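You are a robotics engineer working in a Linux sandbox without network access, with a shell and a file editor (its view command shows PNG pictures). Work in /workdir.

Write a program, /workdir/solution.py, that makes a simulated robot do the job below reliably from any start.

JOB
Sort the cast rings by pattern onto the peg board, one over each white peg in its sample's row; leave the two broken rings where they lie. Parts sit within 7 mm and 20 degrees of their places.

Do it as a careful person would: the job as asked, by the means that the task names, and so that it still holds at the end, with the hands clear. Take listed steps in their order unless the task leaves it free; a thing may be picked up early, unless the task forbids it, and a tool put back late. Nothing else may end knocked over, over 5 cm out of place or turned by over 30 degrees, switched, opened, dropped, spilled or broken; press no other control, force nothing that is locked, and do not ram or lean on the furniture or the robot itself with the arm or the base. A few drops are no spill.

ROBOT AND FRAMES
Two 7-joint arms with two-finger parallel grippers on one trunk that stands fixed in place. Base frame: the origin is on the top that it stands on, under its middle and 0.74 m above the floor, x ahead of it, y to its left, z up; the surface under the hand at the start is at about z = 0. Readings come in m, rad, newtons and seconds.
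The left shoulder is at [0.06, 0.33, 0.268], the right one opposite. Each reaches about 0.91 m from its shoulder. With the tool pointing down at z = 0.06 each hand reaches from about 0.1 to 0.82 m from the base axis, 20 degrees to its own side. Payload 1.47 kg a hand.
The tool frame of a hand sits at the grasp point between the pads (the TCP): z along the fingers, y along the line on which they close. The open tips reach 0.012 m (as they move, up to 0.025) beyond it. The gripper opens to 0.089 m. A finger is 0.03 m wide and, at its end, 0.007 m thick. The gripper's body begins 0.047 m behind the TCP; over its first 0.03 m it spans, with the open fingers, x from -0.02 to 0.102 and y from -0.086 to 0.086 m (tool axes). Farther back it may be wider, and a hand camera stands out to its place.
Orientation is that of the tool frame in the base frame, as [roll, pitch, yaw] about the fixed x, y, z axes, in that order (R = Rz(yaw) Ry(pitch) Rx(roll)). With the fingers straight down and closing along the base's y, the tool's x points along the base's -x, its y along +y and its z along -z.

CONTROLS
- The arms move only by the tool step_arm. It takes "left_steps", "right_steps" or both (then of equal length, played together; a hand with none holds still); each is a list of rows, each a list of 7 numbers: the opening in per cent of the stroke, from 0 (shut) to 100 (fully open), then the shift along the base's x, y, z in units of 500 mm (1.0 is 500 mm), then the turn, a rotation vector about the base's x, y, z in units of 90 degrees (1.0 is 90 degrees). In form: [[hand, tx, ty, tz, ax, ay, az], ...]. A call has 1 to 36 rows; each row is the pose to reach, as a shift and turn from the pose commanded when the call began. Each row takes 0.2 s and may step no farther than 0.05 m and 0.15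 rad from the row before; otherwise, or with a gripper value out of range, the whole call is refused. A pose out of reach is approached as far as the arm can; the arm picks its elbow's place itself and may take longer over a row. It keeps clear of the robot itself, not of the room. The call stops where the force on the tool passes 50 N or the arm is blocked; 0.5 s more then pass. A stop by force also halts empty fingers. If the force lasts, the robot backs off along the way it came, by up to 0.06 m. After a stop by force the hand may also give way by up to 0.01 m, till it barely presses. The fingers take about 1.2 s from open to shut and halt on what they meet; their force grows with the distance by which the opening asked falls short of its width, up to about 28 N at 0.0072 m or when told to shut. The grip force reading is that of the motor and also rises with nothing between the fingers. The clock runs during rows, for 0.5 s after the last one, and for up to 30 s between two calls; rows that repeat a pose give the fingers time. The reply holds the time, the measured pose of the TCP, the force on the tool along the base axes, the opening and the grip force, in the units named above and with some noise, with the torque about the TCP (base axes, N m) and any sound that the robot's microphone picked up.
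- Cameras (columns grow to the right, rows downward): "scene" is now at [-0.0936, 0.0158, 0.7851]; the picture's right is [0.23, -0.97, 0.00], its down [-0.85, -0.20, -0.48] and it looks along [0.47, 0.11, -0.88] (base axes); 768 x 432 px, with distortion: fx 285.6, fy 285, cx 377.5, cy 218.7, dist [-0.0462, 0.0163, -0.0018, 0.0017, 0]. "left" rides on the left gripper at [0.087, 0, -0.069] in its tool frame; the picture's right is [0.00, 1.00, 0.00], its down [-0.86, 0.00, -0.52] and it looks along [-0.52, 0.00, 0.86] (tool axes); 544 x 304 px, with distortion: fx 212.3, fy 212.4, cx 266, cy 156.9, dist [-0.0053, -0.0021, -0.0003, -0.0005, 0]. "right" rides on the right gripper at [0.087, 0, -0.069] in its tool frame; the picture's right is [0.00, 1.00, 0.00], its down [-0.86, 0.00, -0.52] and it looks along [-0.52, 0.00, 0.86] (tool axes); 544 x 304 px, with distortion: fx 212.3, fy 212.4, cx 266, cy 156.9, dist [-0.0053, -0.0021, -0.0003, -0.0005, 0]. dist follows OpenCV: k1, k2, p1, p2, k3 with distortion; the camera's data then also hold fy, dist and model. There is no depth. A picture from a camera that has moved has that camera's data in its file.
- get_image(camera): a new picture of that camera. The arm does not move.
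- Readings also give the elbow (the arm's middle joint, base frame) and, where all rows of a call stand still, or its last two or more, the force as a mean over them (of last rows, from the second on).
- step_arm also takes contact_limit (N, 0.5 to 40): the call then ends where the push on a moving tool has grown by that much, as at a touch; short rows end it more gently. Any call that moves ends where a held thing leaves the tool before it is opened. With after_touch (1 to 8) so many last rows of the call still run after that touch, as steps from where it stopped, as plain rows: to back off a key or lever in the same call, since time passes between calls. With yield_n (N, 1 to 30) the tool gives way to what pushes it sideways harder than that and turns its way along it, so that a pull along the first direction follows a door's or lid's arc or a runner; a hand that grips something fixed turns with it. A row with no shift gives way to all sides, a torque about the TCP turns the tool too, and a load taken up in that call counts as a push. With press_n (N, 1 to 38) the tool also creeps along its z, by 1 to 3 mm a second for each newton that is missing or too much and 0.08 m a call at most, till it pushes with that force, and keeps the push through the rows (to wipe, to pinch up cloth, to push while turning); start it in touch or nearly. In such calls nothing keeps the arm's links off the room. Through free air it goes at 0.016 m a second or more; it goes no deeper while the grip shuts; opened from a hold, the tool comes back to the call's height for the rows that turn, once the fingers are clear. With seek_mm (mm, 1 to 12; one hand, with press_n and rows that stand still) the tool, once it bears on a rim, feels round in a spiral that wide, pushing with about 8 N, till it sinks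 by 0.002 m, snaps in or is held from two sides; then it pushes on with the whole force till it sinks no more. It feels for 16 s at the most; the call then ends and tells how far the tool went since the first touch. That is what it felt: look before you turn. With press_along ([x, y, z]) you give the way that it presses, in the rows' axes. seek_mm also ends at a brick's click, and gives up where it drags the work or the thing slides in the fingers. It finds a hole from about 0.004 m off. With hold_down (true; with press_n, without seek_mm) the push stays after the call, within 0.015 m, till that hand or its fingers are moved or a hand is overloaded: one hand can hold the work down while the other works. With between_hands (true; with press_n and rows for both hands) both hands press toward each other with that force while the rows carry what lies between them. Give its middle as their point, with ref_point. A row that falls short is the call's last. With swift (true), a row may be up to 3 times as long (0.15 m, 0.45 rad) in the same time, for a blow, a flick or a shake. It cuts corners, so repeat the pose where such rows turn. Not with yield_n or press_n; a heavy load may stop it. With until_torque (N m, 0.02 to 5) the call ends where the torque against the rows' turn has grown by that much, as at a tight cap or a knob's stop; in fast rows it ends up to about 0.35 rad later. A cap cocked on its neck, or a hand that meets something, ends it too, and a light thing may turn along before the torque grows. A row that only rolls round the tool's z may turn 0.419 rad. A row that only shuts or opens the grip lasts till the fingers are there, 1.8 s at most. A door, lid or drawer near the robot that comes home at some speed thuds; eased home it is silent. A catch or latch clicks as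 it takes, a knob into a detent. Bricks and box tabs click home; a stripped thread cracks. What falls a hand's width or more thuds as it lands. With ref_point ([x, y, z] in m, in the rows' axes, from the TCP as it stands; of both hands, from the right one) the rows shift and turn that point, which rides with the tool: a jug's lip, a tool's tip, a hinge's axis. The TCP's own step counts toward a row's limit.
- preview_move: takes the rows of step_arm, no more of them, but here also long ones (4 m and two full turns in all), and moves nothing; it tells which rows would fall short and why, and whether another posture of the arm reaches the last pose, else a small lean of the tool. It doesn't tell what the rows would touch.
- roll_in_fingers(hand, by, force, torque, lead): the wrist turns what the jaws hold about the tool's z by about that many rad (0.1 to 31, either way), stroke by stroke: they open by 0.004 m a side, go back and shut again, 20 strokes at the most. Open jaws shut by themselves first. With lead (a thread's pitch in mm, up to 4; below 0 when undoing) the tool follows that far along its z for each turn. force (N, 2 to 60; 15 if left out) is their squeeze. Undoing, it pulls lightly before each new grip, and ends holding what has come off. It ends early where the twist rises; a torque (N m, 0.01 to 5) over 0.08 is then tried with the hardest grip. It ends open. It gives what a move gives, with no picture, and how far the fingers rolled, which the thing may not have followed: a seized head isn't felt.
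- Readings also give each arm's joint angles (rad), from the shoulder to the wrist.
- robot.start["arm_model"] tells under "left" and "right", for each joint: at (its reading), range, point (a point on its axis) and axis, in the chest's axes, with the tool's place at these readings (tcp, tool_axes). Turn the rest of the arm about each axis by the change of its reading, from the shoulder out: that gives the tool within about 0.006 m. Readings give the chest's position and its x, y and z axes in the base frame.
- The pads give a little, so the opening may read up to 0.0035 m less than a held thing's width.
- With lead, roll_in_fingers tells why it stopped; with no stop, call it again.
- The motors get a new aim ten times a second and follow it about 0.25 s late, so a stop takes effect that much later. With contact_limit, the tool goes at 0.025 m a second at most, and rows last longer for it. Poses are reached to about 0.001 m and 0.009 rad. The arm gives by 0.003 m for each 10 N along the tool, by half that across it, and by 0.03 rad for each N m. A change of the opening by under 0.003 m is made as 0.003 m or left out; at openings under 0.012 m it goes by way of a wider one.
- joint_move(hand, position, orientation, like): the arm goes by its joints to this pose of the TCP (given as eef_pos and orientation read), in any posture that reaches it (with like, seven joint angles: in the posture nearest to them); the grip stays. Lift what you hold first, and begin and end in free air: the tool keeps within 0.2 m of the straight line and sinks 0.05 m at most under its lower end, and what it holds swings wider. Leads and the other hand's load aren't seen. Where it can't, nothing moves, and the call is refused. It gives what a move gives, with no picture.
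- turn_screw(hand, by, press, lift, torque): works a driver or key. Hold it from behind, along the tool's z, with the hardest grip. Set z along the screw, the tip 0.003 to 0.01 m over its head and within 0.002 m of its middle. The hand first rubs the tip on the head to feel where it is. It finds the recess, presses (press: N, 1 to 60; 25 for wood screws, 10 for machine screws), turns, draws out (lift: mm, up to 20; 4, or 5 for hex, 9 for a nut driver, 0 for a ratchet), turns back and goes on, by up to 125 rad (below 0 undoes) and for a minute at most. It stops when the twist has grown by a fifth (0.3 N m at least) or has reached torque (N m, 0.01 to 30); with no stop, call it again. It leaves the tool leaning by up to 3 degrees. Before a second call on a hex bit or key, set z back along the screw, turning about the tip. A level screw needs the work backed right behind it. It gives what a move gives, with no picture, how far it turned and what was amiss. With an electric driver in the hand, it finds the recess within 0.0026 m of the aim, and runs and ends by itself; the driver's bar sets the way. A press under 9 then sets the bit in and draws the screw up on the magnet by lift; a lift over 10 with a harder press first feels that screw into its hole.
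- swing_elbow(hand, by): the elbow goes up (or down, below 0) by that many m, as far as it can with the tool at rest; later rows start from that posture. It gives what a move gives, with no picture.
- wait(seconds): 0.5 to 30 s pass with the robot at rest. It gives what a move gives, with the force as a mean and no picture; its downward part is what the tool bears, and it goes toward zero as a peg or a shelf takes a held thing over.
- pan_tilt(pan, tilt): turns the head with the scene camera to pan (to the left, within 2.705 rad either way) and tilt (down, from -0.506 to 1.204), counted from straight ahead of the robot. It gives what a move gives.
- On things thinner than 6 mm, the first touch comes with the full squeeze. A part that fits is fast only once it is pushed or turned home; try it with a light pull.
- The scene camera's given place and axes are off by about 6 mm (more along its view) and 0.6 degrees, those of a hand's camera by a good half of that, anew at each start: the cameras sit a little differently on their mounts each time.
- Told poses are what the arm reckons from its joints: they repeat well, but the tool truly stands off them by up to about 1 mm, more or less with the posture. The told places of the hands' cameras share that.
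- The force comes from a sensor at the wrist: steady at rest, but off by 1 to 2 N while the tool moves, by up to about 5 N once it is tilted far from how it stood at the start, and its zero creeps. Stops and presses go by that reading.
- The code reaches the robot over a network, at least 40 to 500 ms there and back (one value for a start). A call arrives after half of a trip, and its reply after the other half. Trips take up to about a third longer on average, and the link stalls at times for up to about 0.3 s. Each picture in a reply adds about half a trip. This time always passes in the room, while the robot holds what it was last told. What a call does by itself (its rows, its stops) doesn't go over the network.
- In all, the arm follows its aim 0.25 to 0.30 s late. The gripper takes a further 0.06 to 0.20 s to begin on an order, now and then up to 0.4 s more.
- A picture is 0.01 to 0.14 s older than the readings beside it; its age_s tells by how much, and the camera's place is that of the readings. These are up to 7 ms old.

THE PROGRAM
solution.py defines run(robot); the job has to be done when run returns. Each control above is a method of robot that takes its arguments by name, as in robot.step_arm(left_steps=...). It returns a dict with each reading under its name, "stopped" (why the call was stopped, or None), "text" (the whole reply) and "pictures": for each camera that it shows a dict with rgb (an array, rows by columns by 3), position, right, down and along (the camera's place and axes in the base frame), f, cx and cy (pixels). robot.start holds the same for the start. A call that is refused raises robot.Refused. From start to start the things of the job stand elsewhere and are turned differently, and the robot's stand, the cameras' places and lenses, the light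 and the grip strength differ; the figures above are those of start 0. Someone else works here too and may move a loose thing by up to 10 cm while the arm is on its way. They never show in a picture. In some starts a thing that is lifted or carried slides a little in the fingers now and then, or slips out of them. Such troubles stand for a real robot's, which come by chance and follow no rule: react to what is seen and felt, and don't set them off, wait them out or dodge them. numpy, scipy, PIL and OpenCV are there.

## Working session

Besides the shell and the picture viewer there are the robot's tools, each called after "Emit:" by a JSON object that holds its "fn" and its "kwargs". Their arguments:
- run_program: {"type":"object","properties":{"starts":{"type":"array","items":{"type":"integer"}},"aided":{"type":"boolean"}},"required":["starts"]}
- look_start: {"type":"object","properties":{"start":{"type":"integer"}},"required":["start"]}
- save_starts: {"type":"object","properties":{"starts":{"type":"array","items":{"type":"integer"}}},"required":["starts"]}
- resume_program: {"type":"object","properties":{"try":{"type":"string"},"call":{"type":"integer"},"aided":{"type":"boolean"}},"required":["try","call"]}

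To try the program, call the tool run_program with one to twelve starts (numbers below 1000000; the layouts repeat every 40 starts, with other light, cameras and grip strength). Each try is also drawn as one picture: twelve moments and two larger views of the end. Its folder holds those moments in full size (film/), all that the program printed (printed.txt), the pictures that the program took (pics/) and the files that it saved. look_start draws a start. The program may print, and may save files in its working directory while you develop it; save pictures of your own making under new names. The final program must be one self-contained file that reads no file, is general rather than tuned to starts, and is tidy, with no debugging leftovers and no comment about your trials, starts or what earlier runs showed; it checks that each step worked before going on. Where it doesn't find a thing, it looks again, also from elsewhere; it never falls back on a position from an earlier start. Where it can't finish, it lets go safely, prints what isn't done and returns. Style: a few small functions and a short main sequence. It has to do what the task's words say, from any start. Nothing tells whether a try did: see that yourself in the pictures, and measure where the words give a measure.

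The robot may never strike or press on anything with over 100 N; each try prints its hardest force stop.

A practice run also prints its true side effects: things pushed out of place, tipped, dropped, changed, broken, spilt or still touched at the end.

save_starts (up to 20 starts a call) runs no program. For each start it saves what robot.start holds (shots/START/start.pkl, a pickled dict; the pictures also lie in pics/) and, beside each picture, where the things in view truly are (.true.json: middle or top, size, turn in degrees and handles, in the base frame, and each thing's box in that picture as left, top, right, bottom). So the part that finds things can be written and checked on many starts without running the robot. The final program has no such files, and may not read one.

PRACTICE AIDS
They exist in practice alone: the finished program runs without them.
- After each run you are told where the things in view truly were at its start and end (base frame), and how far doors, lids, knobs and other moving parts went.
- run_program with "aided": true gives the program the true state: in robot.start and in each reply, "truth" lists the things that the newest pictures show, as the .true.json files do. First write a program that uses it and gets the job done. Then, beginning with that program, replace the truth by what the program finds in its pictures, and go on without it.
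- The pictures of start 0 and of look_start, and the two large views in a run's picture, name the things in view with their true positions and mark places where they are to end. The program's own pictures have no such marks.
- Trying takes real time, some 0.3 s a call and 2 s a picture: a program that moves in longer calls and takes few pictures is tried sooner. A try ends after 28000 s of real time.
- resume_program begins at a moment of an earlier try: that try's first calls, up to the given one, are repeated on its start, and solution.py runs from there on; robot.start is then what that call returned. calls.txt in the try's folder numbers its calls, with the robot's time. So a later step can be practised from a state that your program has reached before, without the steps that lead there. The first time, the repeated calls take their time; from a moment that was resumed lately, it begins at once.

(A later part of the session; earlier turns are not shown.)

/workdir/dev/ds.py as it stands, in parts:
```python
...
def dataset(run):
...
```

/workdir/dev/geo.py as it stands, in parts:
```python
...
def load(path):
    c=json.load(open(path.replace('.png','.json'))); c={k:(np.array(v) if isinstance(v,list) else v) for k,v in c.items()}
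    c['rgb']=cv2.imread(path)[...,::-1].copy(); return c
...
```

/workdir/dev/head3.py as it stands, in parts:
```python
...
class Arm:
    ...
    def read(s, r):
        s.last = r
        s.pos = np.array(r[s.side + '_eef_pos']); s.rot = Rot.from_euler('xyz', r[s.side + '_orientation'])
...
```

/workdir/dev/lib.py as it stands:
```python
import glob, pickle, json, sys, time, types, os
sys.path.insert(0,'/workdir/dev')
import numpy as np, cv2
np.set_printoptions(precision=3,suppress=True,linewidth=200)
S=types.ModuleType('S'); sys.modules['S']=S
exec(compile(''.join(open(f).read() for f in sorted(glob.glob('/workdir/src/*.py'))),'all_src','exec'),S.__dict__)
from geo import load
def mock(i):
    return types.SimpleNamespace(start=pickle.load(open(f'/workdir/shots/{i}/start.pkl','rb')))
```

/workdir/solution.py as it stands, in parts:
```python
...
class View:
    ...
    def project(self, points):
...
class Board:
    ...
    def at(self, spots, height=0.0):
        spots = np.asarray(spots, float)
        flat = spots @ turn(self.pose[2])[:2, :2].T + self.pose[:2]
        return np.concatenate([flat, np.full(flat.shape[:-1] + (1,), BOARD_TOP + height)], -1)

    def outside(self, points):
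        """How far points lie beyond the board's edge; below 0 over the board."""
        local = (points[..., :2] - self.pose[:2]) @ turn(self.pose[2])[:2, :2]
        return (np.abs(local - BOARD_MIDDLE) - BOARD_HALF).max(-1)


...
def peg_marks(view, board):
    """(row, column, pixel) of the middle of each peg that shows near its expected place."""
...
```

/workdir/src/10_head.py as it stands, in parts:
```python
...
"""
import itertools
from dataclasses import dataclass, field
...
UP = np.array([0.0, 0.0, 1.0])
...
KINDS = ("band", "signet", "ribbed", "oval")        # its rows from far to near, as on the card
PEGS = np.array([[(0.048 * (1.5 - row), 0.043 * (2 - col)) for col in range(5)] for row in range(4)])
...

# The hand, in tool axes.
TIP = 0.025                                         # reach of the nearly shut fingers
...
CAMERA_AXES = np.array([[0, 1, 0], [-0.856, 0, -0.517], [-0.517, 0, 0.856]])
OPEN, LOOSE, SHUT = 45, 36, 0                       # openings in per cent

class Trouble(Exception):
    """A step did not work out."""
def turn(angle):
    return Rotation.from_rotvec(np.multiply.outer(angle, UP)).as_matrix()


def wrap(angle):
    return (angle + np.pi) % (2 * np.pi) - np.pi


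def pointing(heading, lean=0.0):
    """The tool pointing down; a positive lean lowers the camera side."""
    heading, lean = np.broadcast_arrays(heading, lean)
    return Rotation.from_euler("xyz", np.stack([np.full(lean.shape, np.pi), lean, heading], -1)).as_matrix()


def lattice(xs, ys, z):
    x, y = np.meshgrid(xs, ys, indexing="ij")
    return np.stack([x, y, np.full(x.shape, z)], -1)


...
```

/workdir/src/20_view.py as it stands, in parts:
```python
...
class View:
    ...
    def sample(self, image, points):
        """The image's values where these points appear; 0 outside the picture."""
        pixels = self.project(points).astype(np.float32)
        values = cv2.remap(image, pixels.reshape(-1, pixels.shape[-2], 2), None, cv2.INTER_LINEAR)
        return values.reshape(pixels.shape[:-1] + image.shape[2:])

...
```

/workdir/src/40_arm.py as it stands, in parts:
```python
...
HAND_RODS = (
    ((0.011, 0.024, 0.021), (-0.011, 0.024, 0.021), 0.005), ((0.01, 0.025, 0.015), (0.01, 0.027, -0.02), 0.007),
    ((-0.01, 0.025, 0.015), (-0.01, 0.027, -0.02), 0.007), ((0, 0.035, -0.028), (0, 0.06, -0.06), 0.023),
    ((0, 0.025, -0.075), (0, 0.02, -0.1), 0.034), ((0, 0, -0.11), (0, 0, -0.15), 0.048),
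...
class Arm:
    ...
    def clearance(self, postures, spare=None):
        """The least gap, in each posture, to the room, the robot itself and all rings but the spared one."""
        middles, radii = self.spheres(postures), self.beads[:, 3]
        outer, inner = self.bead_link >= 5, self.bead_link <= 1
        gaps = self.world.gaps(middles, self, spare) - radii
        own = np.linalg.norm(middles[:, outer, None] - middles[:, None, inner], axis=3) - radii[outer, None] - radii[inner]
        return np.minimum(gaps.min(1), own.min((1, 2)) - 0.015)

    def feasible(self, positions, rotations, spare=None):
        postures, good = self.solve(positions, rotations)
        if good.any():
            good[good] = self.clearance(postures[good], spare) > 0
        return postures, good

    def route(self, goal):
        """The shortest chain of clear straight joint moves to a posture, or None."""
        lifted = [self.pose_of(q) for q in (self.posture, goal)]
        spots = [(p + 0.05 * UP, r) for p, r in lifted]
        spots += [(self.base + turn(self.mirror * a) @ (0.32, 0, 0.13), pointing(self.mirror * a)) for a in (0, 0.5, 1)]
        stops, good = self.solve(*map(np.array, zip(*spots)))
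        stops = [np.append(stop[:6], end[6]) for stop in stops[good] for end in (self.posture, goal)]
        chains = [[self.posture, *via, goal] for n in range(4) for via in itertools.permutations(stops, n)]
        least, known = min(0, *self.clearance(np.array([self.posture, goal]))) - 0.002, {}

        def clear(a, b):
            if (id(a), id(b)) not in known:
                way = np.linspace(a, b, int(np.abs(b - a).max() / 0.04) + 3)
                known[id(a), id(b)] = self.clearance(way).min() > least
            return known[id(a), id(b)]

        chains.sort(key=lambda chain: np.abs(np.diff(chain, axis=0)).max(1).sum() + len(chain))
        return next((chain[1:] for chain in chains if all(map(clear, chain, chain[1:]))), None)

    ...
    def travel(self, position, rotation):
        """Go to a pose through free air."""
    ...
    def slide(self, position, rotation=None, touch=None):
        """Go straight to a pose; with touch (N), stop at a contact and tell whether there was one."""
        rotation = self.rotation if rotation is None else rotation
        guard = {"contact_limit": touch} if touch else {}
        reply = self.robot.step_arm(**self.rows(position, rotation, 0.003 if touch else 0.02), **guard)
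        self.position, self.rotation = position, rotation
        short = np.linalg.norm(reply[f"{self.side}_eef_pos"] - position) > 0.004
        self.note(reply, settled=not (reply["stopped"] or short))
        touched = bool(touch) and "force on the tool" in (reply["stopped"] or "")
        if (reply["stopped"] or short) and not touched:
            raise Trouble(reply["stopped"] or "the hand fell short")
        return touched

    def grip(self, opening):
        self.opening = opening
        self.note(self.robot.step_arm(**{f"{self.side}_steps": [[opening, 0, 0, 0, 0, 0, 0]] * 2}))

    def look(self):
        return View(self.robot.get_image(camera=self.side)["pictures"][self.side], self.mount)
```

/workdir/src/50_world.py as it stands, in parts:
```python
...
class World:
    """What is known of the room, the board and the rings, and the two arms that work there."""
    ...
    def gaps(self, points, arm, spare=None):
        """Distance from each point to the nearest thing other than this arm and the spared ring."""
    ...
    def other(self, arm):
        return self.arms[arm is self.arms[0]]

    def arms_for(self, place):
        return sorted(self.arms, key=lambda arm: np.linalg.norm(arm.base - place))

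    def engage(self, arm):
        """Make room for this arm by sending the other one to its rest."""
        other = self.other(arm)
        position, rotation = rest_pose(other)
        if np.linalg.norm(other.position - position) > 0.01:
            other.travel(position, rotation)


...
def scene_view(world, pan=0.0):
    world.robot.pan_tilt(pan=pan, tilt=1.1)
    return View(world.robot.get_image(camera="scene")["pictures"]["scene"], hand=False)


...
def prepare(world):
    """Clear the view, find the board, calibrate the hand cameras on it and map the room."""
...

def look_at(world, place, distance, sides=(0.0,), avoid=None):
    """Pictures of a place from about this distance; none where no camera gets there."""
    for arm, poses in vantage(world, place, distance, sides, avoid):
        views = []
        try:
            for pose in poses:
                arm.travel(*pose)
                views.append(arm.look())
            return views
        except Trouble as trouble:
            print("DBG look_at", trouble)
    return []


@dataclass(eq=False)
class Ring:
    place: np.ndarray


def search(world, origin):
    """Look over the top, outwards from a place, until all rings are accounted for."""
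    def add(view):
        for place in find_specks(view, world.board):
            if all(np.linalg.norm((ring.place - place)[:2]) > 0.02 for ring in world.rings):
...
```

```bash
cd /workdir && cat > src/30_rings.py <<'E'
# ---------------------------------------------------------------- the rings

# Each pattern from head to tail, in mm: outer radii and half widths.
HOLE = 9.45
SHAPES = {
    "band": ((11.7, 12.7, 11.5, 12.1, 11.5, 12.1, 11.5, 12.1, 11.5), (2.9, 2.4, 2.4, 2.4, 2.5)),
    "signet": ((12.4, 12.7, 11.9, 11.4, 11.4, 11.4, 11.4, 11.4, 11.4), (4.7, 2.1, 1.2, 1.25, 1.25)),
    "ribbed": ((12.0, 12.0, 12.2, 11.9, 11.5, 11.2, 11.2, 11.2, 11.2), (6.0, 3.5, 2.0, 1.85, 1.85)),
    "oval": ((12.5, 13.0, 12.5, 12.0, 11.9, 11.8, 11.8, 11.8, 11.8), (8.3, 7.0, 4.9, 4.25, 4.0)),
    "broken": ((11.5, 11.5, 11.4, 11.3, 11.3, 11.3, 11.3, 11.3, 11.3), (6.5, 4.4, 2.2, 2.0, 1.5))}


@functools.cache
def rim_template(kind):
    """Points on and beside the bright upper rim of a ring lying with its head along x, and their shades."""
    angle, radius = (a.ravel() for a in np.meshgrid(np.radians(np.arange(-180, 180, 7.5)), np.arange(8, 16, 0.6)))
    x, y = radius * np.cos(angle), radius * np.sin(angle)
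    outer, z = (np.interp(np.abs(angle), np.linspace(0, np.pi, len(table)), table) for table in SHAPES[kind])
    inside = np.minimum(radius - HOLE, outer - radius)
    near = inside > -1.5
    if kind == "signet":
        nub = np.minimum(1.6 - np.abs(y), 1.3 - np.abs(x - 13.6))
        z, inside, near = np.where(nub > inside, 1.6, z), np.maximum(inside, nub), near | (nub > -1.5)
    if kind == "broken":
        inside = np.minimum(inside, (2.4 - np.abs(angle)) * radius)
    head, *_, tail = SHAPES[kind][1]
    tilt = Rotation.from_euler("y", np.arctan((tail - head) / 22))
    points = tilt.apply(np.column_stack([x, y, z])) + (0, 0, (head + tail) / 2)
    shades = np.clip(0.5 + inside[near] / 1.2, 0, 1)
    return points[near] / 1000, (shades - shades.mean()) / shades.std()


def likeness(views, kind, poses):
    """How well (-1 to 1) the pictures show this kind of ring at each pose (x, y, z, head)."""
    points, shades = rim_template(kind)
    points = points @ turn(-poses[:, 3]) + poses[:, None, :3]
    seen = np.array([view.sample(view.red, points) for view in views])
    return (seen @ shades / len(shades) / (seen.std(2) + 1)).mean(0)


def climb(score, start, steps, rounds=8):
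    """The best value of a score near a start, and where it is, by ever finer steps."""
    moves = np.array(list(itertools.product(*[(-s, 0, s) if s else (0,) for s in steps])))
    for k in range(rounds):
        tries = start + moves * 0.7 ** k
        values = score(tries)
        start = tries[values.argmax()]
    return values.max(), start


def match(views, kind, place, reach=0.006):
    """The likeness and pose of the best fit of this kind of ring near a place."""
    score = functools.partial(likeness, views, kind)
    shifts = np.arange(-reach, reach + 1e-4, 0.0015)
    tries = np.array(list(itertools.product(shifts, shifts, [0], np.radians(np.arange(0, 360, 45))))) + (*place, 0)
    _, pose = climb(score, tries[score(tries).argmax()], (0.0007, 0.0007, 0, 0.2), 4)
    starts = pose + np.outer(np.radians(np.arange(0, 360, 45)), (0, 0, 0, 1))
    return max((climb(score, start, (0.0007, 0.0007, 0, 0.15)) for start in starts), key=lambda fit: fit[0])


E
sed -i 's/^import itertools/import functools\nimport itertools/' src/10_head.py
cat > dev/cls.py <<'E'
from ds import *
D=sum((dataset(r) for r in sys.argv[1:]),[])
K=list(S.SHAPES); res=[]
t=time.time()
for d in D:
    if d['kind'] is None: continue
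    for vs in (d['views'][:2],d['views'][2:]):
        if not vs: continue
        fits=[S.match(vs,k,d['place']) for k in K]
        s=np.array([f[0] for f in fits]); i=K.index(d['kind'])
        res.append((i,s[i],s[i]-np.delete(s,i).max(),np.degrees(S.wrap(fits[i][1][3]-d['yaw'])),*s))
        if res[-1][2]<0.06 or abs(res[-1][3])>8: print(d['run'],d['place'],d['kind'],s,res[-1][3].round(),vs[0].place[2].round(3))
res=np.array(res); print((time.time()-t)/len(res))
for i,k in enumerate(K):
    r=res[res[:,0]==i]; print(k,len(r),'own min/mean',r[:,1].min().round(2),r[:,1].mean().round(2),'margin min/mean',r[:,2].min().round(2),r[:,2].mean().round(2),'yaw max',np.abs(r[:,3]).max().round(),r[:,4:].mean(0))
E
time python dev/cls.py runs/010_start5 runs/011_start0 runs/011_start9
```

```text
runs/011_start9 [ 0.17 -0.37  0.  ] ribbed [0.588 0.79  0.799 0.373 0.595] -6.0 0.173
runs/011_start9 [ 0.17 -0.37  0.  ] ribbed [0.559 0.794 0.753 0.378 0.554] -5.0 0.173
runs/011_start9 [ 0.321 -0.206  0.   ] ribbed [0.625 0.774 0.829 0.388 0.658] -1.0 0.124
runs/011_start9 [0.265 0.183 0.   ] ribbed [0.766 0.795 0.84  0.405 0.649] -8.0 0.115
0.45972798809860693
band 30 own min/mean 0.91 0.94 margin min/mean 0.08 0.2 yaw max 2.0 [0.945 0.744 0.684 0.332 0.473]
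signet 30 own min/mean 0.84 0.9 margin min/mean 0.11 0.21 yaw max 4.0 [0.67  0.903 0.656 0.376 0.465]
ribbed 30 own min/mean 0.75 0.86 margin min/mean -0.04 0.11 yaw max 8.0 [0.657 0.729 0.858 0.412 0.705]
oval 30 own min/mean 0.83 0.88 margin min/mean 0.29 0.38 yaw max 5.0 [0.326 0.385 0.46  0.88  0.502]
broken 12 own min/mean 0.85 0.89 margin min/mean 0.12 0.16 yaw max 2.0 [0.439 0.52  0.734 0.388 0.895]
real	1m2.461s
user	0m57.367s
sys	0m6.592s
```

```bash
cd /workdir && python - <<'E'
p='/workdir/src/30_rings.py'; s=open(p).read()
s=s.replace('''    return (seen @ shades / len(shades) / (seen.std(2) + 1)).mean(0)
''','''    shared = ((seen - seen.mean(2, keepdims=True)) / (seen.std(2, keepdims=True) + 1)).min(0)   # glints differ
    return shared @ shades / len(shades) / (shared.std(1) + 0.01)
''')
open(p,'w').write(s)
E
sed -i 's/res\[-1\]\[2\]<0.06/res[-1][2]<0.1/' dev/cls.py; time python dev/cls.py runs/010_start5 runs/011_start0 runs/011_start9
```

```text
runs/010_start5 [ 0.378 -0.323  0.   ] ribbed [0.779 0.832 0.92  0.51  0.754] 2.0 0.116
runs/011_start0 [ 0.19  -0.223  0.   ] ribbed [0.793 0.736 0.888 0.483 0.809] 1.0 0.12
runs/011_start0 [ 0.44  -0.265  0.   ] ribbed [0.75  0.731 0.903 0.485 0.812] 3.0 0.121
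runs/011_start9 [ 0.17 -0.37  0.  ] ribbed [0.627 0.836 0.928 0.566 0.726] 4.0 0.173
runs/011_start9 [ 0.17 -0.37  0.  ] ribbed [0.613 0.836 0.92  0.571 0.713] 4.0 0.173
runs/011_start9 [ 0.321 -0.206  0.   ] ribbed [0.717 0.836 0.915 0.508 0.697] -0.0 0.124
runs/011_start9 [ 0.321 -0.206  0.   ] ribbed [0.709 0.839 0.903 0.499 0.758] 3.0 0.124
runs/011_start9 [ 0.34  -0.269  0.   ] ribbed [0.837 0.839 0.933 0.504 0.789] -6.0 0.124
runs/011_start9 [0.265 0.183 0.   ] ribbed [0.804 0.806 0.894 0.463 0.723] -3.0 0.115
runs/011_start9 [0.042 0.22  0.   ] band [0.964 0.867 0.771 0.452 0.542] -0.0 0.126
runs/011_start9 [0.144 0.11  0.   ] ribbed [0.724 0.749 0.867 0.468 0.811] 1.0 0.115
0.5366552598548658
band 30 own min/mean 0.91 0.96 margin min/mean 0.1 0.16 yaw max 2.0 [0.956 0.799 0.701 0.477 0.496]
signet 30 own min/mean 0.88 0.93 margin min/mean 0.11 0.19 yaw max 7.0 [0.706 0.927 0.733 0.518 0.52 ]
ribbed 30 own min/mean 0.87 0.92 margin min/mean 0.06 0.11 yaw max 6.0 [0.762 0.793 0.922 0.513 0.775]
oval 30 own min/mean 0.89 0.93 margin min/mean 0.21 0.27 yaw max 5.0 [0.488 0.514 0.583 0.928 0.652]
broken 12 own min/mean 0.89 0.92 margin min/mean 0.12 0.14 yaw max 2.0 [0.541 0.633 0.774 0.441 0.916]
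real	1m13.035s
user	1m6.555s
sys	0m8.031s
```

```bash
cd /workdir && python - <<'E'
p='src/10_head.py'; s=open(p).read()
s=s.replace("OPEN, LOOSE, SHUT = 45, 36, 0 ","OPEN, LOOSE, SHUT = 40, 33, 0 ")
s=s.replace("# The hand, in tool axes.","HOVER = 0.047                                       # height of the fingertips over the top between moves\n\n# The hand, in tool axes.")
open(p,'w').write(s)
p='src/40_arm.py'; s=open(p).read()
s=s.replace("""    ((0.011, 0.024, 0.021), (-0.011, 0.024, 0.021), 0.005), ((0.01, 0.025, 0.015), (0.01, 0.027, -0.02), 0.007),
    ((-0.01, 0.025, 0.015), (-0.01, 0.027, -0.02), 0.007), ((0, 0.035, -0.028), (0, 0.06, -0.06), 0.023),""",
"""    ((0.011, 0.0215, 0.021), (-0.011, 0.0215, 0.021), 0.005), ((0.01, 0.0215, 0.013), (0.01, 0.025, -0.02), 0.007),
    ((-0.01, 0.0215, 0.013), (-0.01, 0.025, -0.02), 0.007), ((0, 0.033, -0.028), (0, 0.06, -0.06), 0.023),""")
s=s.replace("least, known = min(0, *self.clearance(np.array([self.posture, goal]))) - 0.002, {}","least, known = min(0.009, *self.clearance(np.array([self.posture, goal]))) - 0.003, {}")
open(p,'w').write(s)
p='src/50_world.py'; s=open(p).read()
s=s.replace('''@dataclass(eq=False)
class Ring:
    place: np.ndarray


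''','')
s=s.replace("def look_at(world, place, distance, sides=(0.0,), avoid=None):","def look_at(world, place, distance, sides=(0.0,), avoid=None):")
open(p,'w').write(s)
p='src/30_rings.py'; s=open(p).read()
s=s.replace('''@functools.cache''','''@dataclass(eq=False)
class Ring:
    place: np.ndarray                               # on the surface, under its middle
    head: float = 0.0                               # where its wide part points
    kind: str = None
    peg: tuple = None


@functools.cache''')
open(p,'w').write(s)
E
cat > src/60_job.py <<'E'
# ---------------------------------------------------------------- the job

def identify(world, ring):
    """Tell a ring's pattern and pose from close by; forget it if none is there."""
    views, avoid = [], None
    for _ in range(2):
        views += look_at(world, ring.place + 0.006 * UP, 0.115, (-0.37, 0.37), avoid)
        if not views:
            break
        fits = sorted(((*match(views, kind, ring.place), kind) for kind in SHAPES), key=lambda fit: -fit[0])
        (score, pose, kind), runner_up = fits[0], fits[1][0]
        print("DBG identify", ring.place, kind, round(score, 2), round(score - runner_up, 2), pose)
        ring.place, ring.head, ring.kind = pose[:3], pose[3], kind if score > 0.7 else None
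        if score > 0.82 and score - runner_up > 0.05:
            break
        avoid = np.arctan2(views[0].axes[1, 1], views[0].axes[1, 0])
    if ring.kind is None:
        world.rings.remove(ring)


def grasp_poses(places, headings, leans):
    """Tool poses with the fingertips, or their lower corners, just above the surface beside a ring."""
    rotations = pointing(headings, leans)
    tips = np.column_stack([0.012 * np.sign(leans), 0 * leans, TIP + 0 * leans])
    lift = 0.001 + 0.003 * np.abs(np.sin(leans))
    return places + lift[:, None] * UP - (rotations @ tips[..., None])[..., 0], rotations


def hover_over(position, place):
    return position + max(HOVER - place[2], 0.03) * UP


def workable(arm, place, headings, leans, spare):
    """Postures above a place, and whether the hand can go down to it from there."""
    positions, rotations = grasp_poses(place, headings, leans)
    postures, good = arm.feasible(hover_over(positions, place), rotations)
    good[good] &= arm.feasible(positions[good] + 0.002 * UP, rotations[good], spare)[1] if good.any() else False
    return postures, good


def grips(ring):
    """Ways to take a ring (turn from its head, lean) and their cost: best is upright, on its flanks."""
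    turns, leans = (a.ravel() for a in np.meshgrid(np.radians(np.arange(0, 360, 15)), (0, 0.2, -0.2, 0.4, -0.4, 0.55, -0.55)))
    askew = np.abs(np.sin(turns)) * 2 if ring.kind != "band" else np.abs(np.sin(4 * turns)) + np.abs(np.sin(turns)) / 4
    return turns, leans, askew + 4 * np.abs(leans)


def plan_sort(world, ring):
    """The best (arm, turn, lean, peg) that takes a ring straight to a free peg of its row, or None."""
    turns, leans, costs = grips(ring)
    turns, leans, costs = (a[costs < 1.4] for a in (turns, leans, costs))
    row, plans = KINDS.index(ring.kind), []
    pegs = [(row, col) for col in range(5) if all(other.peg != (row, col) for other in world.rings if other is not ring)]
    for arm in world.arms_for(ring.place):
        world.engage(arm)
        above, takes = workable(arm, ring.place, ring.head + turns, leans, ring)
        for peg in pegs if takes.any() else []:
            over, puts = workable(arm, world.board.at(PEGS[peg]), world.board.pose[2] + np.pi + turns, leans, ring)
            effort = costs + 0.1 * np.abs(over - above).max(1) + np.linalg.norm(world.board.at(PEGS[peg]) - ring.place)
            plans += [(effort[i], arm, turns[i], leans[i], peg) for i in np.flatnonzero(takes & puts)]
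        if plans:
            return min(plans, key=lambda plan: plan[0])[1:]
    return None


def grasp_pose(place, heading, lean):
    positions, rotations = grasp_poses(place, np.array([heading]), np.array([lean]))
    return positions[0], rotations[0]


def take(arm, ring, twist, lean):
    """Pick a ring up, after a last look at it."""
    position, rotation = grasp_pose(ring.place, ring.head + twist, lean)
    arm.travel(hover_over(position, ring.place), rotation)
    score, pose = climb(functools.partial(likeness, [arm.look()], ring.kind), np.append(ring.place, ring.head), (0.0007, 0.0007, 0, 0))
    print("DBG take", arm.side, ring.kind, ring.place, round(np.degrees(twist)), lean, "score", round(score, 2), (pose[:2] - ring.place[:2]) * 1000)
    if score < 0.5:
        raise Trouble("the ring is no longer where it was")
    position, rotation = grasp_pose(pose[:3], ring.head + twist, lean)
    arm.slide(position + 0.02 * UP)
    if arm.slide(position, touch=3):
        print("DBG touch", arm.measured - position)
        if arm.measured[2] > position[2] + 0.002:
            raise Trouble("something is under the fingers")
        arm.slide(arm.position + 0.001 * UP)
    print("DBG at", (arm.measured - position) * 1000)
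    arm.grip(SHUT)
    print("DBG width", arm.width)
    if not arm.holding():
        raise Trouble("the fingers missed the ring")
    arm.slide(hover_over(position, ring.place))
    arm.world.rings.remove(ring)
    if not arm.holding():
        raise Trouble("the ring slipped out")


def put(arm, ring, place, head, twist, lean):
    """Lower the held ring on to a place, let go and rise."""
    position, rotation = grasp_pose(place, head + twist, lean)
    above = hover_over(position, place)
    arm.slide(above, rotation)
    if arm.slide(position, touch=3):
        print("DBG put touch", (arm.measured - position) * 1000)
        if arm.measured[2] > position[2] + 0.012:
            arm.slide(above)
            raise Trouble("the ring met something on its way down")
    if not arm.holding():
        raise Trouble("the ring slipped out")
    arm.grip(LOOSE)
    ring.place, ring.head = place, head
    arm.world.rings.append(ring)
    arm.slide(above)
    arm.grip(OPEN)


def sort_ring(world, ring, arm, twist, lean, peg):
    take(arm, ring, twist, lean)
    place, head = world.board.at(PEGS[peg]), world.board.pose[2] + np.pi
    position, rotation = grasp_pose(place, head + twist, lean)
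    back = turn(head + twist) @ (-0.025, 0.0215, 0)
    arm.travel(hover_over(position, place) + back, rotation)
    view = arm.look()
    held = np.append(place + back + (hover_over(position, place) - position), head)
    score, pose = climb(functools.partial(likeness, [view], ring.kind), held, (0.001, 0.001, 0, 0.1))
    marks = {(r, c): pixel - view.project(world.board.at(PEGS[r, c], 0.0085)) for r, c, pixel in peg_marks(view, world.board)}
    print("DBG held", peg, round(score, 2), (pose - held) * (1000, 1000, 1000, 57), "marks", len(marks), marks.get(peg), "w", arm.width)
    put(arm, ring, place, head, twist, lean)
    ring.peg = peg
    views = look_at(world, place + 0.006 * UP, 0.115)
    score, pose = match(views, ring.kind, place, 0.003)
    print("DBG placed", round(score, 2), (pose[:2] - place[:2]) * 1000, np.degrees(wrap(pose[3] - head)).round())


def relocate(world, ring):
    """Set a ring that is awkward to reach down on open ground."""
    turns, leans, costs = grips(ring)
    for arm in world.arms_for(ring.place):
        world.engage(arm)
        takes = workable(arm, ring.place, ring.head + turns, leans, ring)[1]
        if not takes.any():
            continue
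        best = np.where(takes, costs, np.inf).argmin()
        spots = lattice(np.arange(0.12, 0.5, 0.02), np.arange(-0.35, 0.35, 0.02), 0).reshape(-1, 3)
        spots = spots[(world.gaps(spots + 0.04 * UP, arm, ring) > 0.036) & (world.board.outside(spots) > 0.04)
                      & (np.linalg.norm(spots - arm.base, axis=1) > 0.25)]
        heads = ring.head + np.radians([0, 30, -30, 60, -60, 90, -90])
        for spot in spots[np.argsort(np.linalg.norm(spots - ring.place, axis=1))][:40]:
            for head in heads[workable(arm, spot, heads + turns[best], leans[[best] * len(heads)], ring)[1]][:1]:
                print("DBG relocate to", spot)
                take(arm, ring, turns[best], leans[best])
                position, rotation = grasp_pose(spot, head + turns[best], leans[best])
                arm.travel(hover_over(position, spot), rotation)
                put(arm, ring, spot, head, turns[best], leans[best])
                return identify(world, ring)
    raise Trouble("no hand gets at the ring")


E
python - <<'E'
p='/workdir/src/40_arm.py'; s=open(p).read()
s=s.replace('''    def look(self):''','''    def holding(self):
        return self.opening == SHUT and 0.017 < self.width < 0.029

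    def look(self):''')
s=s.replace('''        touched = bool(touch)''','''        if reply["stopped"]: print("DBG stop", reply["stopped"], reply[f"{self.side}_wrist_force"])
        touched = bool(touch)''')
open(p,'w').write(s)
E
cat > dev/main1.py <<'E'
def run(robot):
    import pickle, time
    np.set_printoptions(precision=4, suppress=True, linewidth=200)
    w = World(robot)
    prepare(w)
    search(w, w.board.at((0, 0)))
    for ring in sorted(w.rings, key=lambda r: (r.place[1] > 0, np.arctan2(r.place[1], r.place[0] - 0.3))):
        identify(w, ring)
    for kind in KINDS:
        for ring in [r for r in w.rings if r.kind == kind]:
            plan = plan_sort(w, ring)
            if plan is None:
                relocate(w, ring)
                plan = plan_sort(w, ring)
            sort_ring(w, ring, *plan)
    for arm in w.arms:
        w.engage(arm)
    scene_view(w)
    print(time.process_time())
E
cat src/*.py dev/main1.py > solution.py
```

```text
(no output)
```

Emit:
{"fn": "run_program", "kwargs": {"starts": [5]}}

```text
start 5: the program crashed; ended at 500 s after 358 calls; force stops 0; side effects: none; picture: runs/012_start5/film.png
truly, at the start (base frame, m): cast band ring middle [0.487, 0.314, 0.003], turned -51.0 degrees; cast band ring middle [0.162, 0.265, 0.003], turned 102.0 degrees; cast band ring middle [0.161, 0.178, 0.003], turned 39.0 degrees; cast band ring middle [0.409, 0.182, 0.003], turned 14.0 degrees; cast band ring middle [0.517, 0.205, 0.003], turned -53.0 degrees; cast signet ring middle [0.177, 0.12, 0.003], turned -143.0 degrees; cast signet ring middle [0.452, -0.405, 0.003], turned 76.0 degrees; cast signet ring middle [0.276, -0.398, 0.003], turned -23.0 degrees; cast signet ring middle [0.452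, -0.327, 0.003], turned -70.0 degrees; cast signet ring middle [0.296, 0.129, 0.003], turned -122.0 degrees; cast ribbed ring middle [0.349, -0.262, 0.004], turned 130.0 degrees; cast ribbed ring middle [0.411, 0.133, 0.004], turned -132.0 degrees; cast ribbed ring middle [0.225, -0.304, 0.004], turned -165.0 degrees; cast ribbed ring middle [0.376, -0.322, 0.004], turned -43.0 degrees; cast oval ring middle [0.148, -0.255, 0.006], turned -101.0 degrees; cast oval ring middle [0.433, -0.252, 0.006], turned 167.0 degrees
truly, at the end (base frame, m): cast band ring middle [0.402, -0.188, 0.017], turned -180.0 degrees; cast band ring middle [0.4, -0.145, 0.017], turned 180.0 degrees; cast band ring middle [0.401, -0.059, 0.017], turned 180.0 degrees; cast band ring middle [0.403, -0.016, 0.017], turned 179.0 degrees; cast band ring middle [0.403, -0.102, 0.017], turned -180.0 degrees; cast signet ring middle [0.352, -0.059, 0.017], turned -180.0 degrees; cast signet ring middle [0.352, -0.102, 0.017], turned -180.0 degrees; cast signet ring middle [0.351, -0.188, 0.017], turned -180.0 degrees; cast signet ring middle [0.352, -0.145, 0.017], turned -177.0 degrees; cast signet ring middle [0.352, -0.016, 0.017], turned -180.0 degrees; cast ribbed ring middle [0.174, 0.072, 0.004], turned 16.0 degrees; cast ribbed ring middle [0.306, -0.188, 0.018], turned 175.0 degrees; cast ribbed ring middle [0.411, 0.133, 0.004], turned -132.0 degrees; cast ribbed ring middle [0.225, -0.304, 0.004], turned -165.0 degrees; cast ribbed ring middle [0.376, -0.322, 0.004], turned -43.0 degrees; cast oval ring middle [0.148, -0.255, 0.006], turned -101.0 degrees
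topped in row 12 (right hand): the force on the tool changed by as much as was asked; the commanded pose now lies on the row's line, as far along as the tool got [-0.6, 0.4, 0.2]
DBG put touch [-0.0425 -0.1002  0.2183]
DBG placed 0.69 [-0.4427  0.2904] 1.0
DBG take right signet [ 0.4512 -0.325   0.    ] 180 0.0 score 0.91 [ 0.522  -0.2767]
DBG at [-0.1662 -0.2147  0.7   ]
DBG width 0.0224
DBG held (1, 3) 0.63 [-1.4457  0.4823  0.     -0.2451] marks 10 [0.7937 1.2705] w 0.0224
DBG stop stopped in row 12 (right hand): the force on the tool changed by as much as was asked; the commanded pose now lies on the row's line, as far along as the tool got [-0.6, 0.3, 0.5]
DBG put touch [ 0.2254 -0.0043  0.    ]
DBG placed 0.89 [-1.368   0.3901] 4.0
DBG take right signet [0.1797 0.121  0.    ] 180 0.0 score 0.94 [-1.1076  0.3428]
DBG at [0.0932 0.1021 0.1   ]
DBG width 0.0224
DBG held (1, 1) 0.69 [-1.5775 -0.4076  0.     -3.2667] marks 9 [0.968  2.0048] w 0.0224
DBG placed 0.9 [-1.4176  0.5371] 2.0
DBG take right signet [ 0.4517 -0.4058  0.    ] 180 0.0 score 0.96 [-0.3729 -0.3644]
DBG at [0.2989 0.2805 0.2   ]
DBG width 0.0224
DBG held (1, 2) 0.65 [-1.      1.1328  0.      0.7568] marks 10 [0.6264 1.5756] w 0.0224
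DBG placed 0.83 [-0.5896  0.2357] 1.0
DBG take right ribbed [ 0.3495 -0.2615  0.    ] 180 0.0 score 0.95 [-0.1434 -0.3067]
DBG at [0.5283 0.5124 0.3   ]
DBG width 0.0227
DBG held (2, 4) 0.43 [ -1.3997   0.2604   0.     -10.0375] marks 8 [0.7887 1.6955] w 0.0227
DBG stop stopped in row 12 (right hand): the force on the tool changed by as much as was asked; the commanded pose now lies on the row's line, as far along as the tool got [-0.4, 0.3, 0.2]
DBG put touch [-0.2484 -0.2336  0.1   ]
DBG placed 0.83 [-0.3099  0.421 ] -4.0
Traceback (most recent call last):
  File "solution.py", line 832, in run
    sort_ring(w, ring, *plan)
    ~~~~~~~~~^^^^^^^^^^^^^^^^
  File "solution.py", line 777, in sort_ring
    take(arm, ring, twist, lean)
    ~~~~^^^^^^^^^^^^^^^^^^^^^^^^
  File "solution.py", line 734, in take
    arm.travel(hover_over(position, ring.place), rotation)
    ~~~~~~~~~~^^^^^^^^^^^^^^^^^^^^^^^^^^^^^^^^^^^^^^^^^^^^
  File "solution.py", line 462, in travel
    raise Trouble("there is no clear way")
<run_path>.Trouble: there is no clear way
```

```bash
cd /workdir; grep -v "^DBG search" runs/012_start5/printed.txt | cut -c1-150 | head -110
```

```text
DBG walls 0.6850000000000007 0.485000000000001
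DBG board [ 0.3306 -0.1023  0.0014] mount [ 0.1862  1.9321 -4.4523 -2.2746 -2.4149 -0.2726] misfit 0.15986063264359984 [10, 10, 12, 8, 15, 15]
DBG board [ 0.3298 -0.1018 -0.0006] mount [ 1.9637  0.958   6.0387 -8.3121  0.6398 -0.4258] misfit 0.1654227132034407 [10, 10, 8, 12, 10, 10]
DBG walls 0.6850000000000007 0.485000000000001
DBG look_at a move was refused: it found no way there; nothing moved
DBG walls 0.6850000000000007 0.485000000000001
DBG identify [ 0.1471 -0.2563  0.    ] oval 0.95 0.33 [ 0.1483 -0.2534  0.      4.5071]
DBG identify [ 0.2253 -0.3051  0.    ] ribbed 0.95 0.15 [ 0.2256 -0.3039  0.      3.4017]
DBG identify [ 0.2775 -0.3984  0.    ] signet 0.93 0.1 [ 0.275  -0.3969  0.      5.8716]
DBG identify [ 0.2975 -0.2573  0.    ] broken 0.94 0.13 [ 0.2977 -0.2592  0.      1.8034]
DBG identify [ 0.3173 -0.3144  0.    ] broken 0.9 0.09 [ 0.3164 -0.317   0.      1.7129]
DBG identify [ 0.3685 -0.4286  0.    ] oval 0.92 0.26 [ 0.3675 -0.4243  0.      3.1125]
DBG identify [ 0.3485 -0.2599  0.    ] ribbed 0.93 0.14 [ 0.3495 -0.2615  0.      2.3588]
DBG identify [ 0.3775 -0.3228  0.    ] ribbed 0.95 0.15 [ 0.3762 -0.3213  0.      5.4592]
DBG identify [ 0.4514 -0.405   0.    ] signet 0.95 0.16 [ 0.4517 -0.4058  0.      1.3253]
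DBG identify [ 0.4519 -0.3274  0.    ] signet 0.93 0.19 [ 0.4512 -0.325   0.      4.9775]
DBG identify [ 0.4353 -0.2514  0.    ] oval 0.94 0.25 [ 0.4332 -0.251   0.      2.9416]
DBG identify [0.5176 0.2049 0.    ] band 0.97 0.17 [0.5176 0.2049 0.     5.3502]
DBG identify [0.4102 0.1302 0.    ] ribbed 0.93 0.08 [0.4118 0.1328 0.     3.896 ]
DBG identify [0.4886 0.3131 0.    ] band 0.97 0.16 [0.4874 0.3136 0.     5.3877]
DBG identify [0.4073 0.1791 0.    ] band 0.96 0.17 [0.4096 0.1825 0.     6.5408]
DBG identify [0.3565 0.1295 0.    ] oval 0.93 0.21 [0.3548 0.1289 0.     5.1633]
DBG identify [0.3661 0.2418 0.    ] oval 0.93 0.33 [0.3667 0.2427 0.     4.5177]
DBG identify [0.2957 0.1274 0.    ] signet 0.94 0.27 [0.2974 0.1305 0.     4.1346]
DBG identify [0.1627 0.264  0.    ] band 0.96 0.12 [0.1632 0.2643 0.     1.7837]
DBG identify [0.162  0.1784 0.    ] band 0.95 0.14 [0.1619 0.1781 0.     0.6799]
DBG identify [0.1788 0.1193 0.    ] signet 0.92 0.24 [0.1797 0.121  0.     3.788 ]
DBG identify [0.1751 0.0715 0.    ] ribbed 0.97 0.12 [0.1747 0.0715 0.     0.275 ]
DBG take left band [0.4096 0.1825 0.    ] 0 0.0 score 0.96 [-0.06   -0.3428]
DBG at [-0.078   0.6175 -0.3   ]
DBG width 0.0227
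DBG held (0, 0) 0.54 [2.6658 0.5453 0.     0.4255] marks 8 [-1.032   1.0948] w 0.0227
DBG placed 0.79 [0.8291 1.1271] 179.0
DBG take right band [0.1619 0.1781 0.    ] 0 0.2 score 0.97 [-1.4363  0.3428]
DBG at [-0.2517 -0.2611  0.1183]
DBG width 0.0227
DBG held (0, 1) 0.3 [ 0.5573  0.3077  0.     -0.8992] marks 5 [0.3465 1.4809] w 0.0227
DBG stop stopped in row 12 (right hand): the force on the tool changed by as much as was asked; the commanded pose now lies on the row's line, as far 
DBG put touch [-0.0211 -0.1709  0.4183]
DBG placed 0.74 [-0.358   0.3953] -1.0
DBG take left band [0.5176 0.2049 0.    ] 180 0.0 score 0.96 [ 0.6176 -0.312 ]
DBG at [-0.1029  0.2342 -0.2   ]
DBG width 0.0227
DBG held (0, 2) 0.93 [ 2.4977  0.      0.     -0.2012] marks 5 [ 1.3412 -0.941 ] w 0.0227
DBG placed 0.78 [0.8   1.322] 178.0
DBG relocate to [0.28 0.21 0.  ]
DBG take left band [0.1632 0.2643 0.    ] 225 0.55 score 0.93 [-0.7    0.522]
DBG at [-0.3901  0.216  -0.2534]
DBG width 0.0231
DBG identify [0.28 0.21 0.  ] band 0.96 0.24 [0.2803 0.2102 0.     1.821 ]
DBG take left band [0.2803 0.2102 0.    ] 180 0.0 score 0.95 [ 0.8434 -0.1328]
DBG at [-0.4977  0.2369 -0.1   ]
DBG width 0.0227
DBG held (0, 3) 0.86 [-1.     -0.4457  0.     -0.7925] marks 5 [ 1.6606 -0.4743] w 0.0227
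DBG stop stopped in row 12 (left hand): the force on the tool changed by as much as was asked; the commanded pose now lies on the row's line, as far a
DBG put touch [ 0.2254 -0.5751  1.4   ]
DBG placed 0.75 [-2.2828  0.6249] -1.0
DBG take left band [0.4874 0.3136 0.    ] 180 0.0 score 0.96 [ 0.3729 -0.0576]
DBG at [-0.8882  0.0941  0.6   ]
DBG width 0.0227
DBG held (0, 4) 0.9 [ 1.5456 -1.6496  0.      0.0588] marks 5 [ 2.4521 -0.418 ] w 0.0227
DBG stop stopped in row 12 (left hand): the force on the tool changed by as much as was asked; the commanded pose now lies on the row's line, as far a
DBG put touch [0.0516 0.1249 1.3   ]
DBG placed 0.86 [0.0929 0.9382] 1.0
DBG take left signet [0.2974 0.1305 0.    ] 180 0.0 score 0.93 [-0.1297 -0.165 ]
DBG at [0.3363 0.1207 0.5   ]
DBG width 0.0224
DBG held (1, 0) 0.57 [ 0.3482 -0.4898  0.      0.1153] marks 7 [ 1.3463 -0.3067] w 0.0224
DBG placed 0.79 [-0.0751  1.158 ] 0.0
DBG take right signet [ 0.275  -0.3969  0.    ] 0 0.2 score 0.93 [-0.4898 -0.5371]
DBG at [-0.2075  0.104   0.3183]
DBG width 0.0224
DBG held (1, 4) 0.38 [-1.1225  1.5026  0.      4.2891] marks 2 [0.181  1.2136] w 0.0224
DBG stop stopped in row 12 (right hand): the force on the tool changed by as much as was asked; the commanded pose now lies on the row's line, as far 
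DBG put touch [-0.0425 -0.1002  0.2183]
DBG placed 0.69 [-0.4427  0.2904] 1.0
DBG take right signet [ 0.4512 -0.325   0.    ] 180 0.0 score 0.91 [ 0.522  -0.2767]
DBG at [-0.1662 -0.2147  0.7   ]
DBG width 0.0224
DBG held (1, 3) 0.63 [-1.4457  0.4823  0.     -0.2451] marks 10 [0.7937 1.2705] w 0.0224
DBG stop stopped in row 12 (right hand): the force on the tool changed by as much as was asked; the commanded pose now lies on the row's line, as far 
DBG put touch [ 0.2254 -0.0043  0.    ]
DBG placed 0.89 [-1.368   0.3901] 4.0
DBG take right signet [0.1797 0.121  0.    ] 180 0.0 score 0.94 [-1.1076  0.3428]
DBG at [0.0932 0.1021 0.1   ]
DBG width 0.0224
DBG held (1, 1) 0.69 [-1.5775 -0.4076  0.     -3.2667] marks 9 [0.968  2.0048] w 0.0224
DBG placed 0.9 [-1.4176  0.5371] 2.0
DBG take right signet [ 0.4517 -0.4058  0.    ] 180 0.0 score 0.96 [-0.3729 -0.3644]
DBG at [0.2989 0.2805 0.2   ]
DBG width 0.0224
DBG held (1, 2) 0.65 [-1.      1.1328  0.      0.7568] marks 10 [0.6264 1.5756] w 0.0224
DBG placed 0.83 [-0.5896  0.2357] 1.0
DBG take right ribbed [ 0.3495 -0.2615  0.    ] 180 0.0 score 0.95 [-0.1434 -0.3067]
DBG at [0.5283 0.5124 0.3   ]
DBG width 0.0227
DBG held (2, 4) 0.43 [ -1.3997   0.2604   0.     -10.0375] marks 8 [0.7887 1.6955] w 0.0227
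DBG stop stopped in row 12 (right hand): the force on the tool changed by as much as was asked; the commanded pose now lies on the row's line, as far 
DBG put touch [-0.2484 -0.2336  0.1   ]
DBG placed 0.83 [-0.3099  0.421 ] -4.0
Traceback (most recent call last):
  File "solution.py", line 832, in run
    sort_ring(w, ring, *plan)
    ~~~~~~~~~^^^^^^^^^^^^^^^^
  File "solution.py", line 777, in sort_ring
    take(arm, ring, twist, lean)
```

View /workdir/runs/012_start5/film.png

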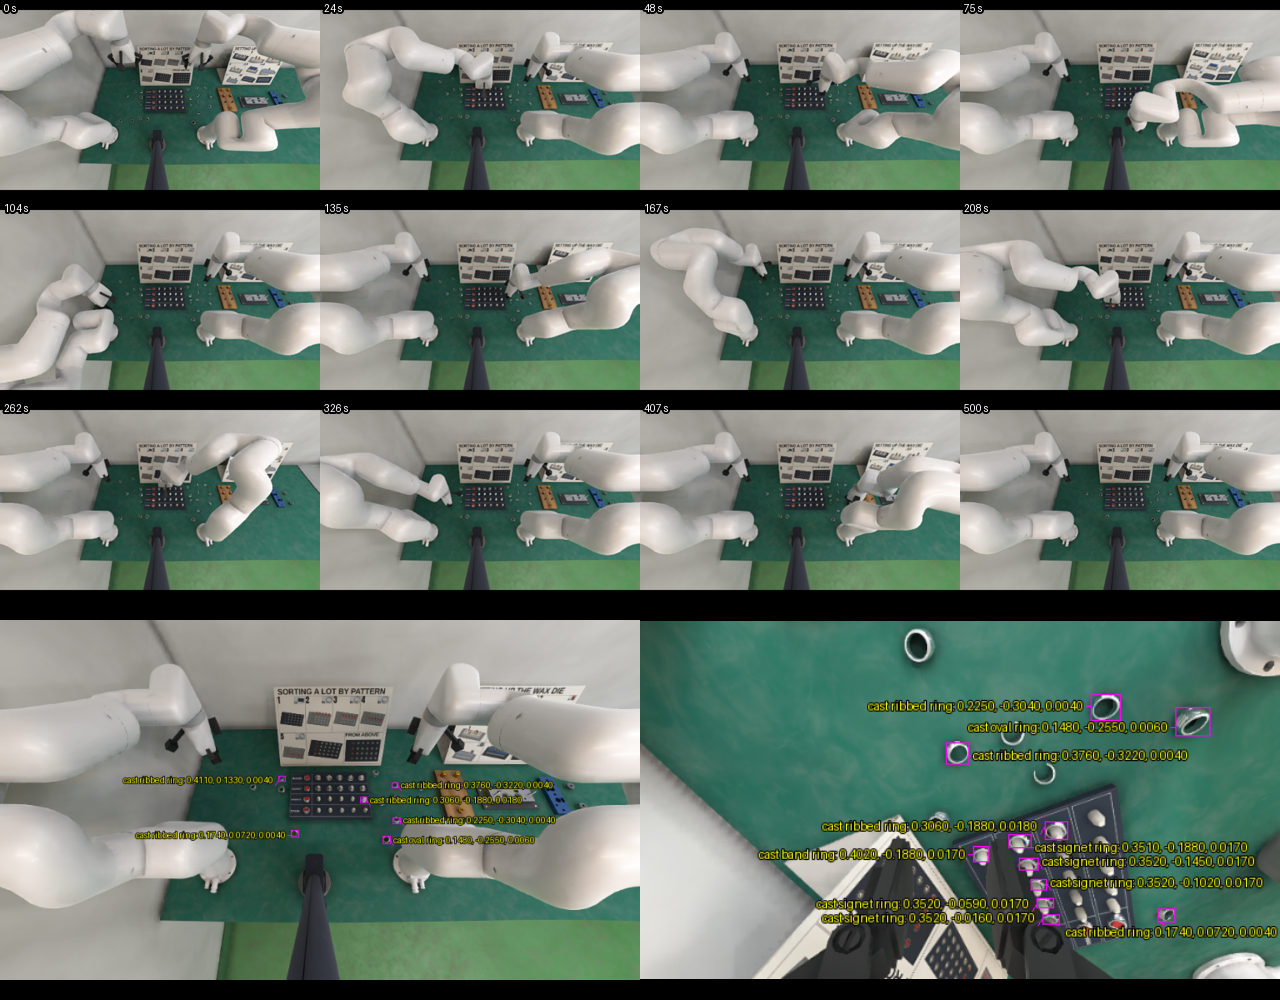

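```bash
cd /workdir && cat > dev/a.py <<'E'
from lib import *
r='runs/012_start5/pics/'
fs=sorted(glob.glob(r+'*_left.png')+glob.glob(r+'*_right.png'))
ims=[]
for f in fs:
    p=load(f)
    if abs(p['position'][2]-0.141)<0.022 and int(os.path.basename(f)[:3])>150:
        ims.append((f,p))
print(len(ims))
out=[]
for f,p in ims[-24:]:
    im=cv2.resize(p['rgb'][110:250,186:346,::-1],None,fx=1.7,fy=1.7,interpolation=cv2.INTER_CUBIC); cv2.putText(im,os.path.basename(f),(2,12),0,0.45,(0,255,255)); out.append(im)
while len(out)%6: out.append(out[0]*0)
cv2.imwrite('dev/v1.png',np.vstack([np.hstack(out[i:i+6]) for i in range(0,len(out),6)]))
E
python dev/a.py
```

```text
50
```

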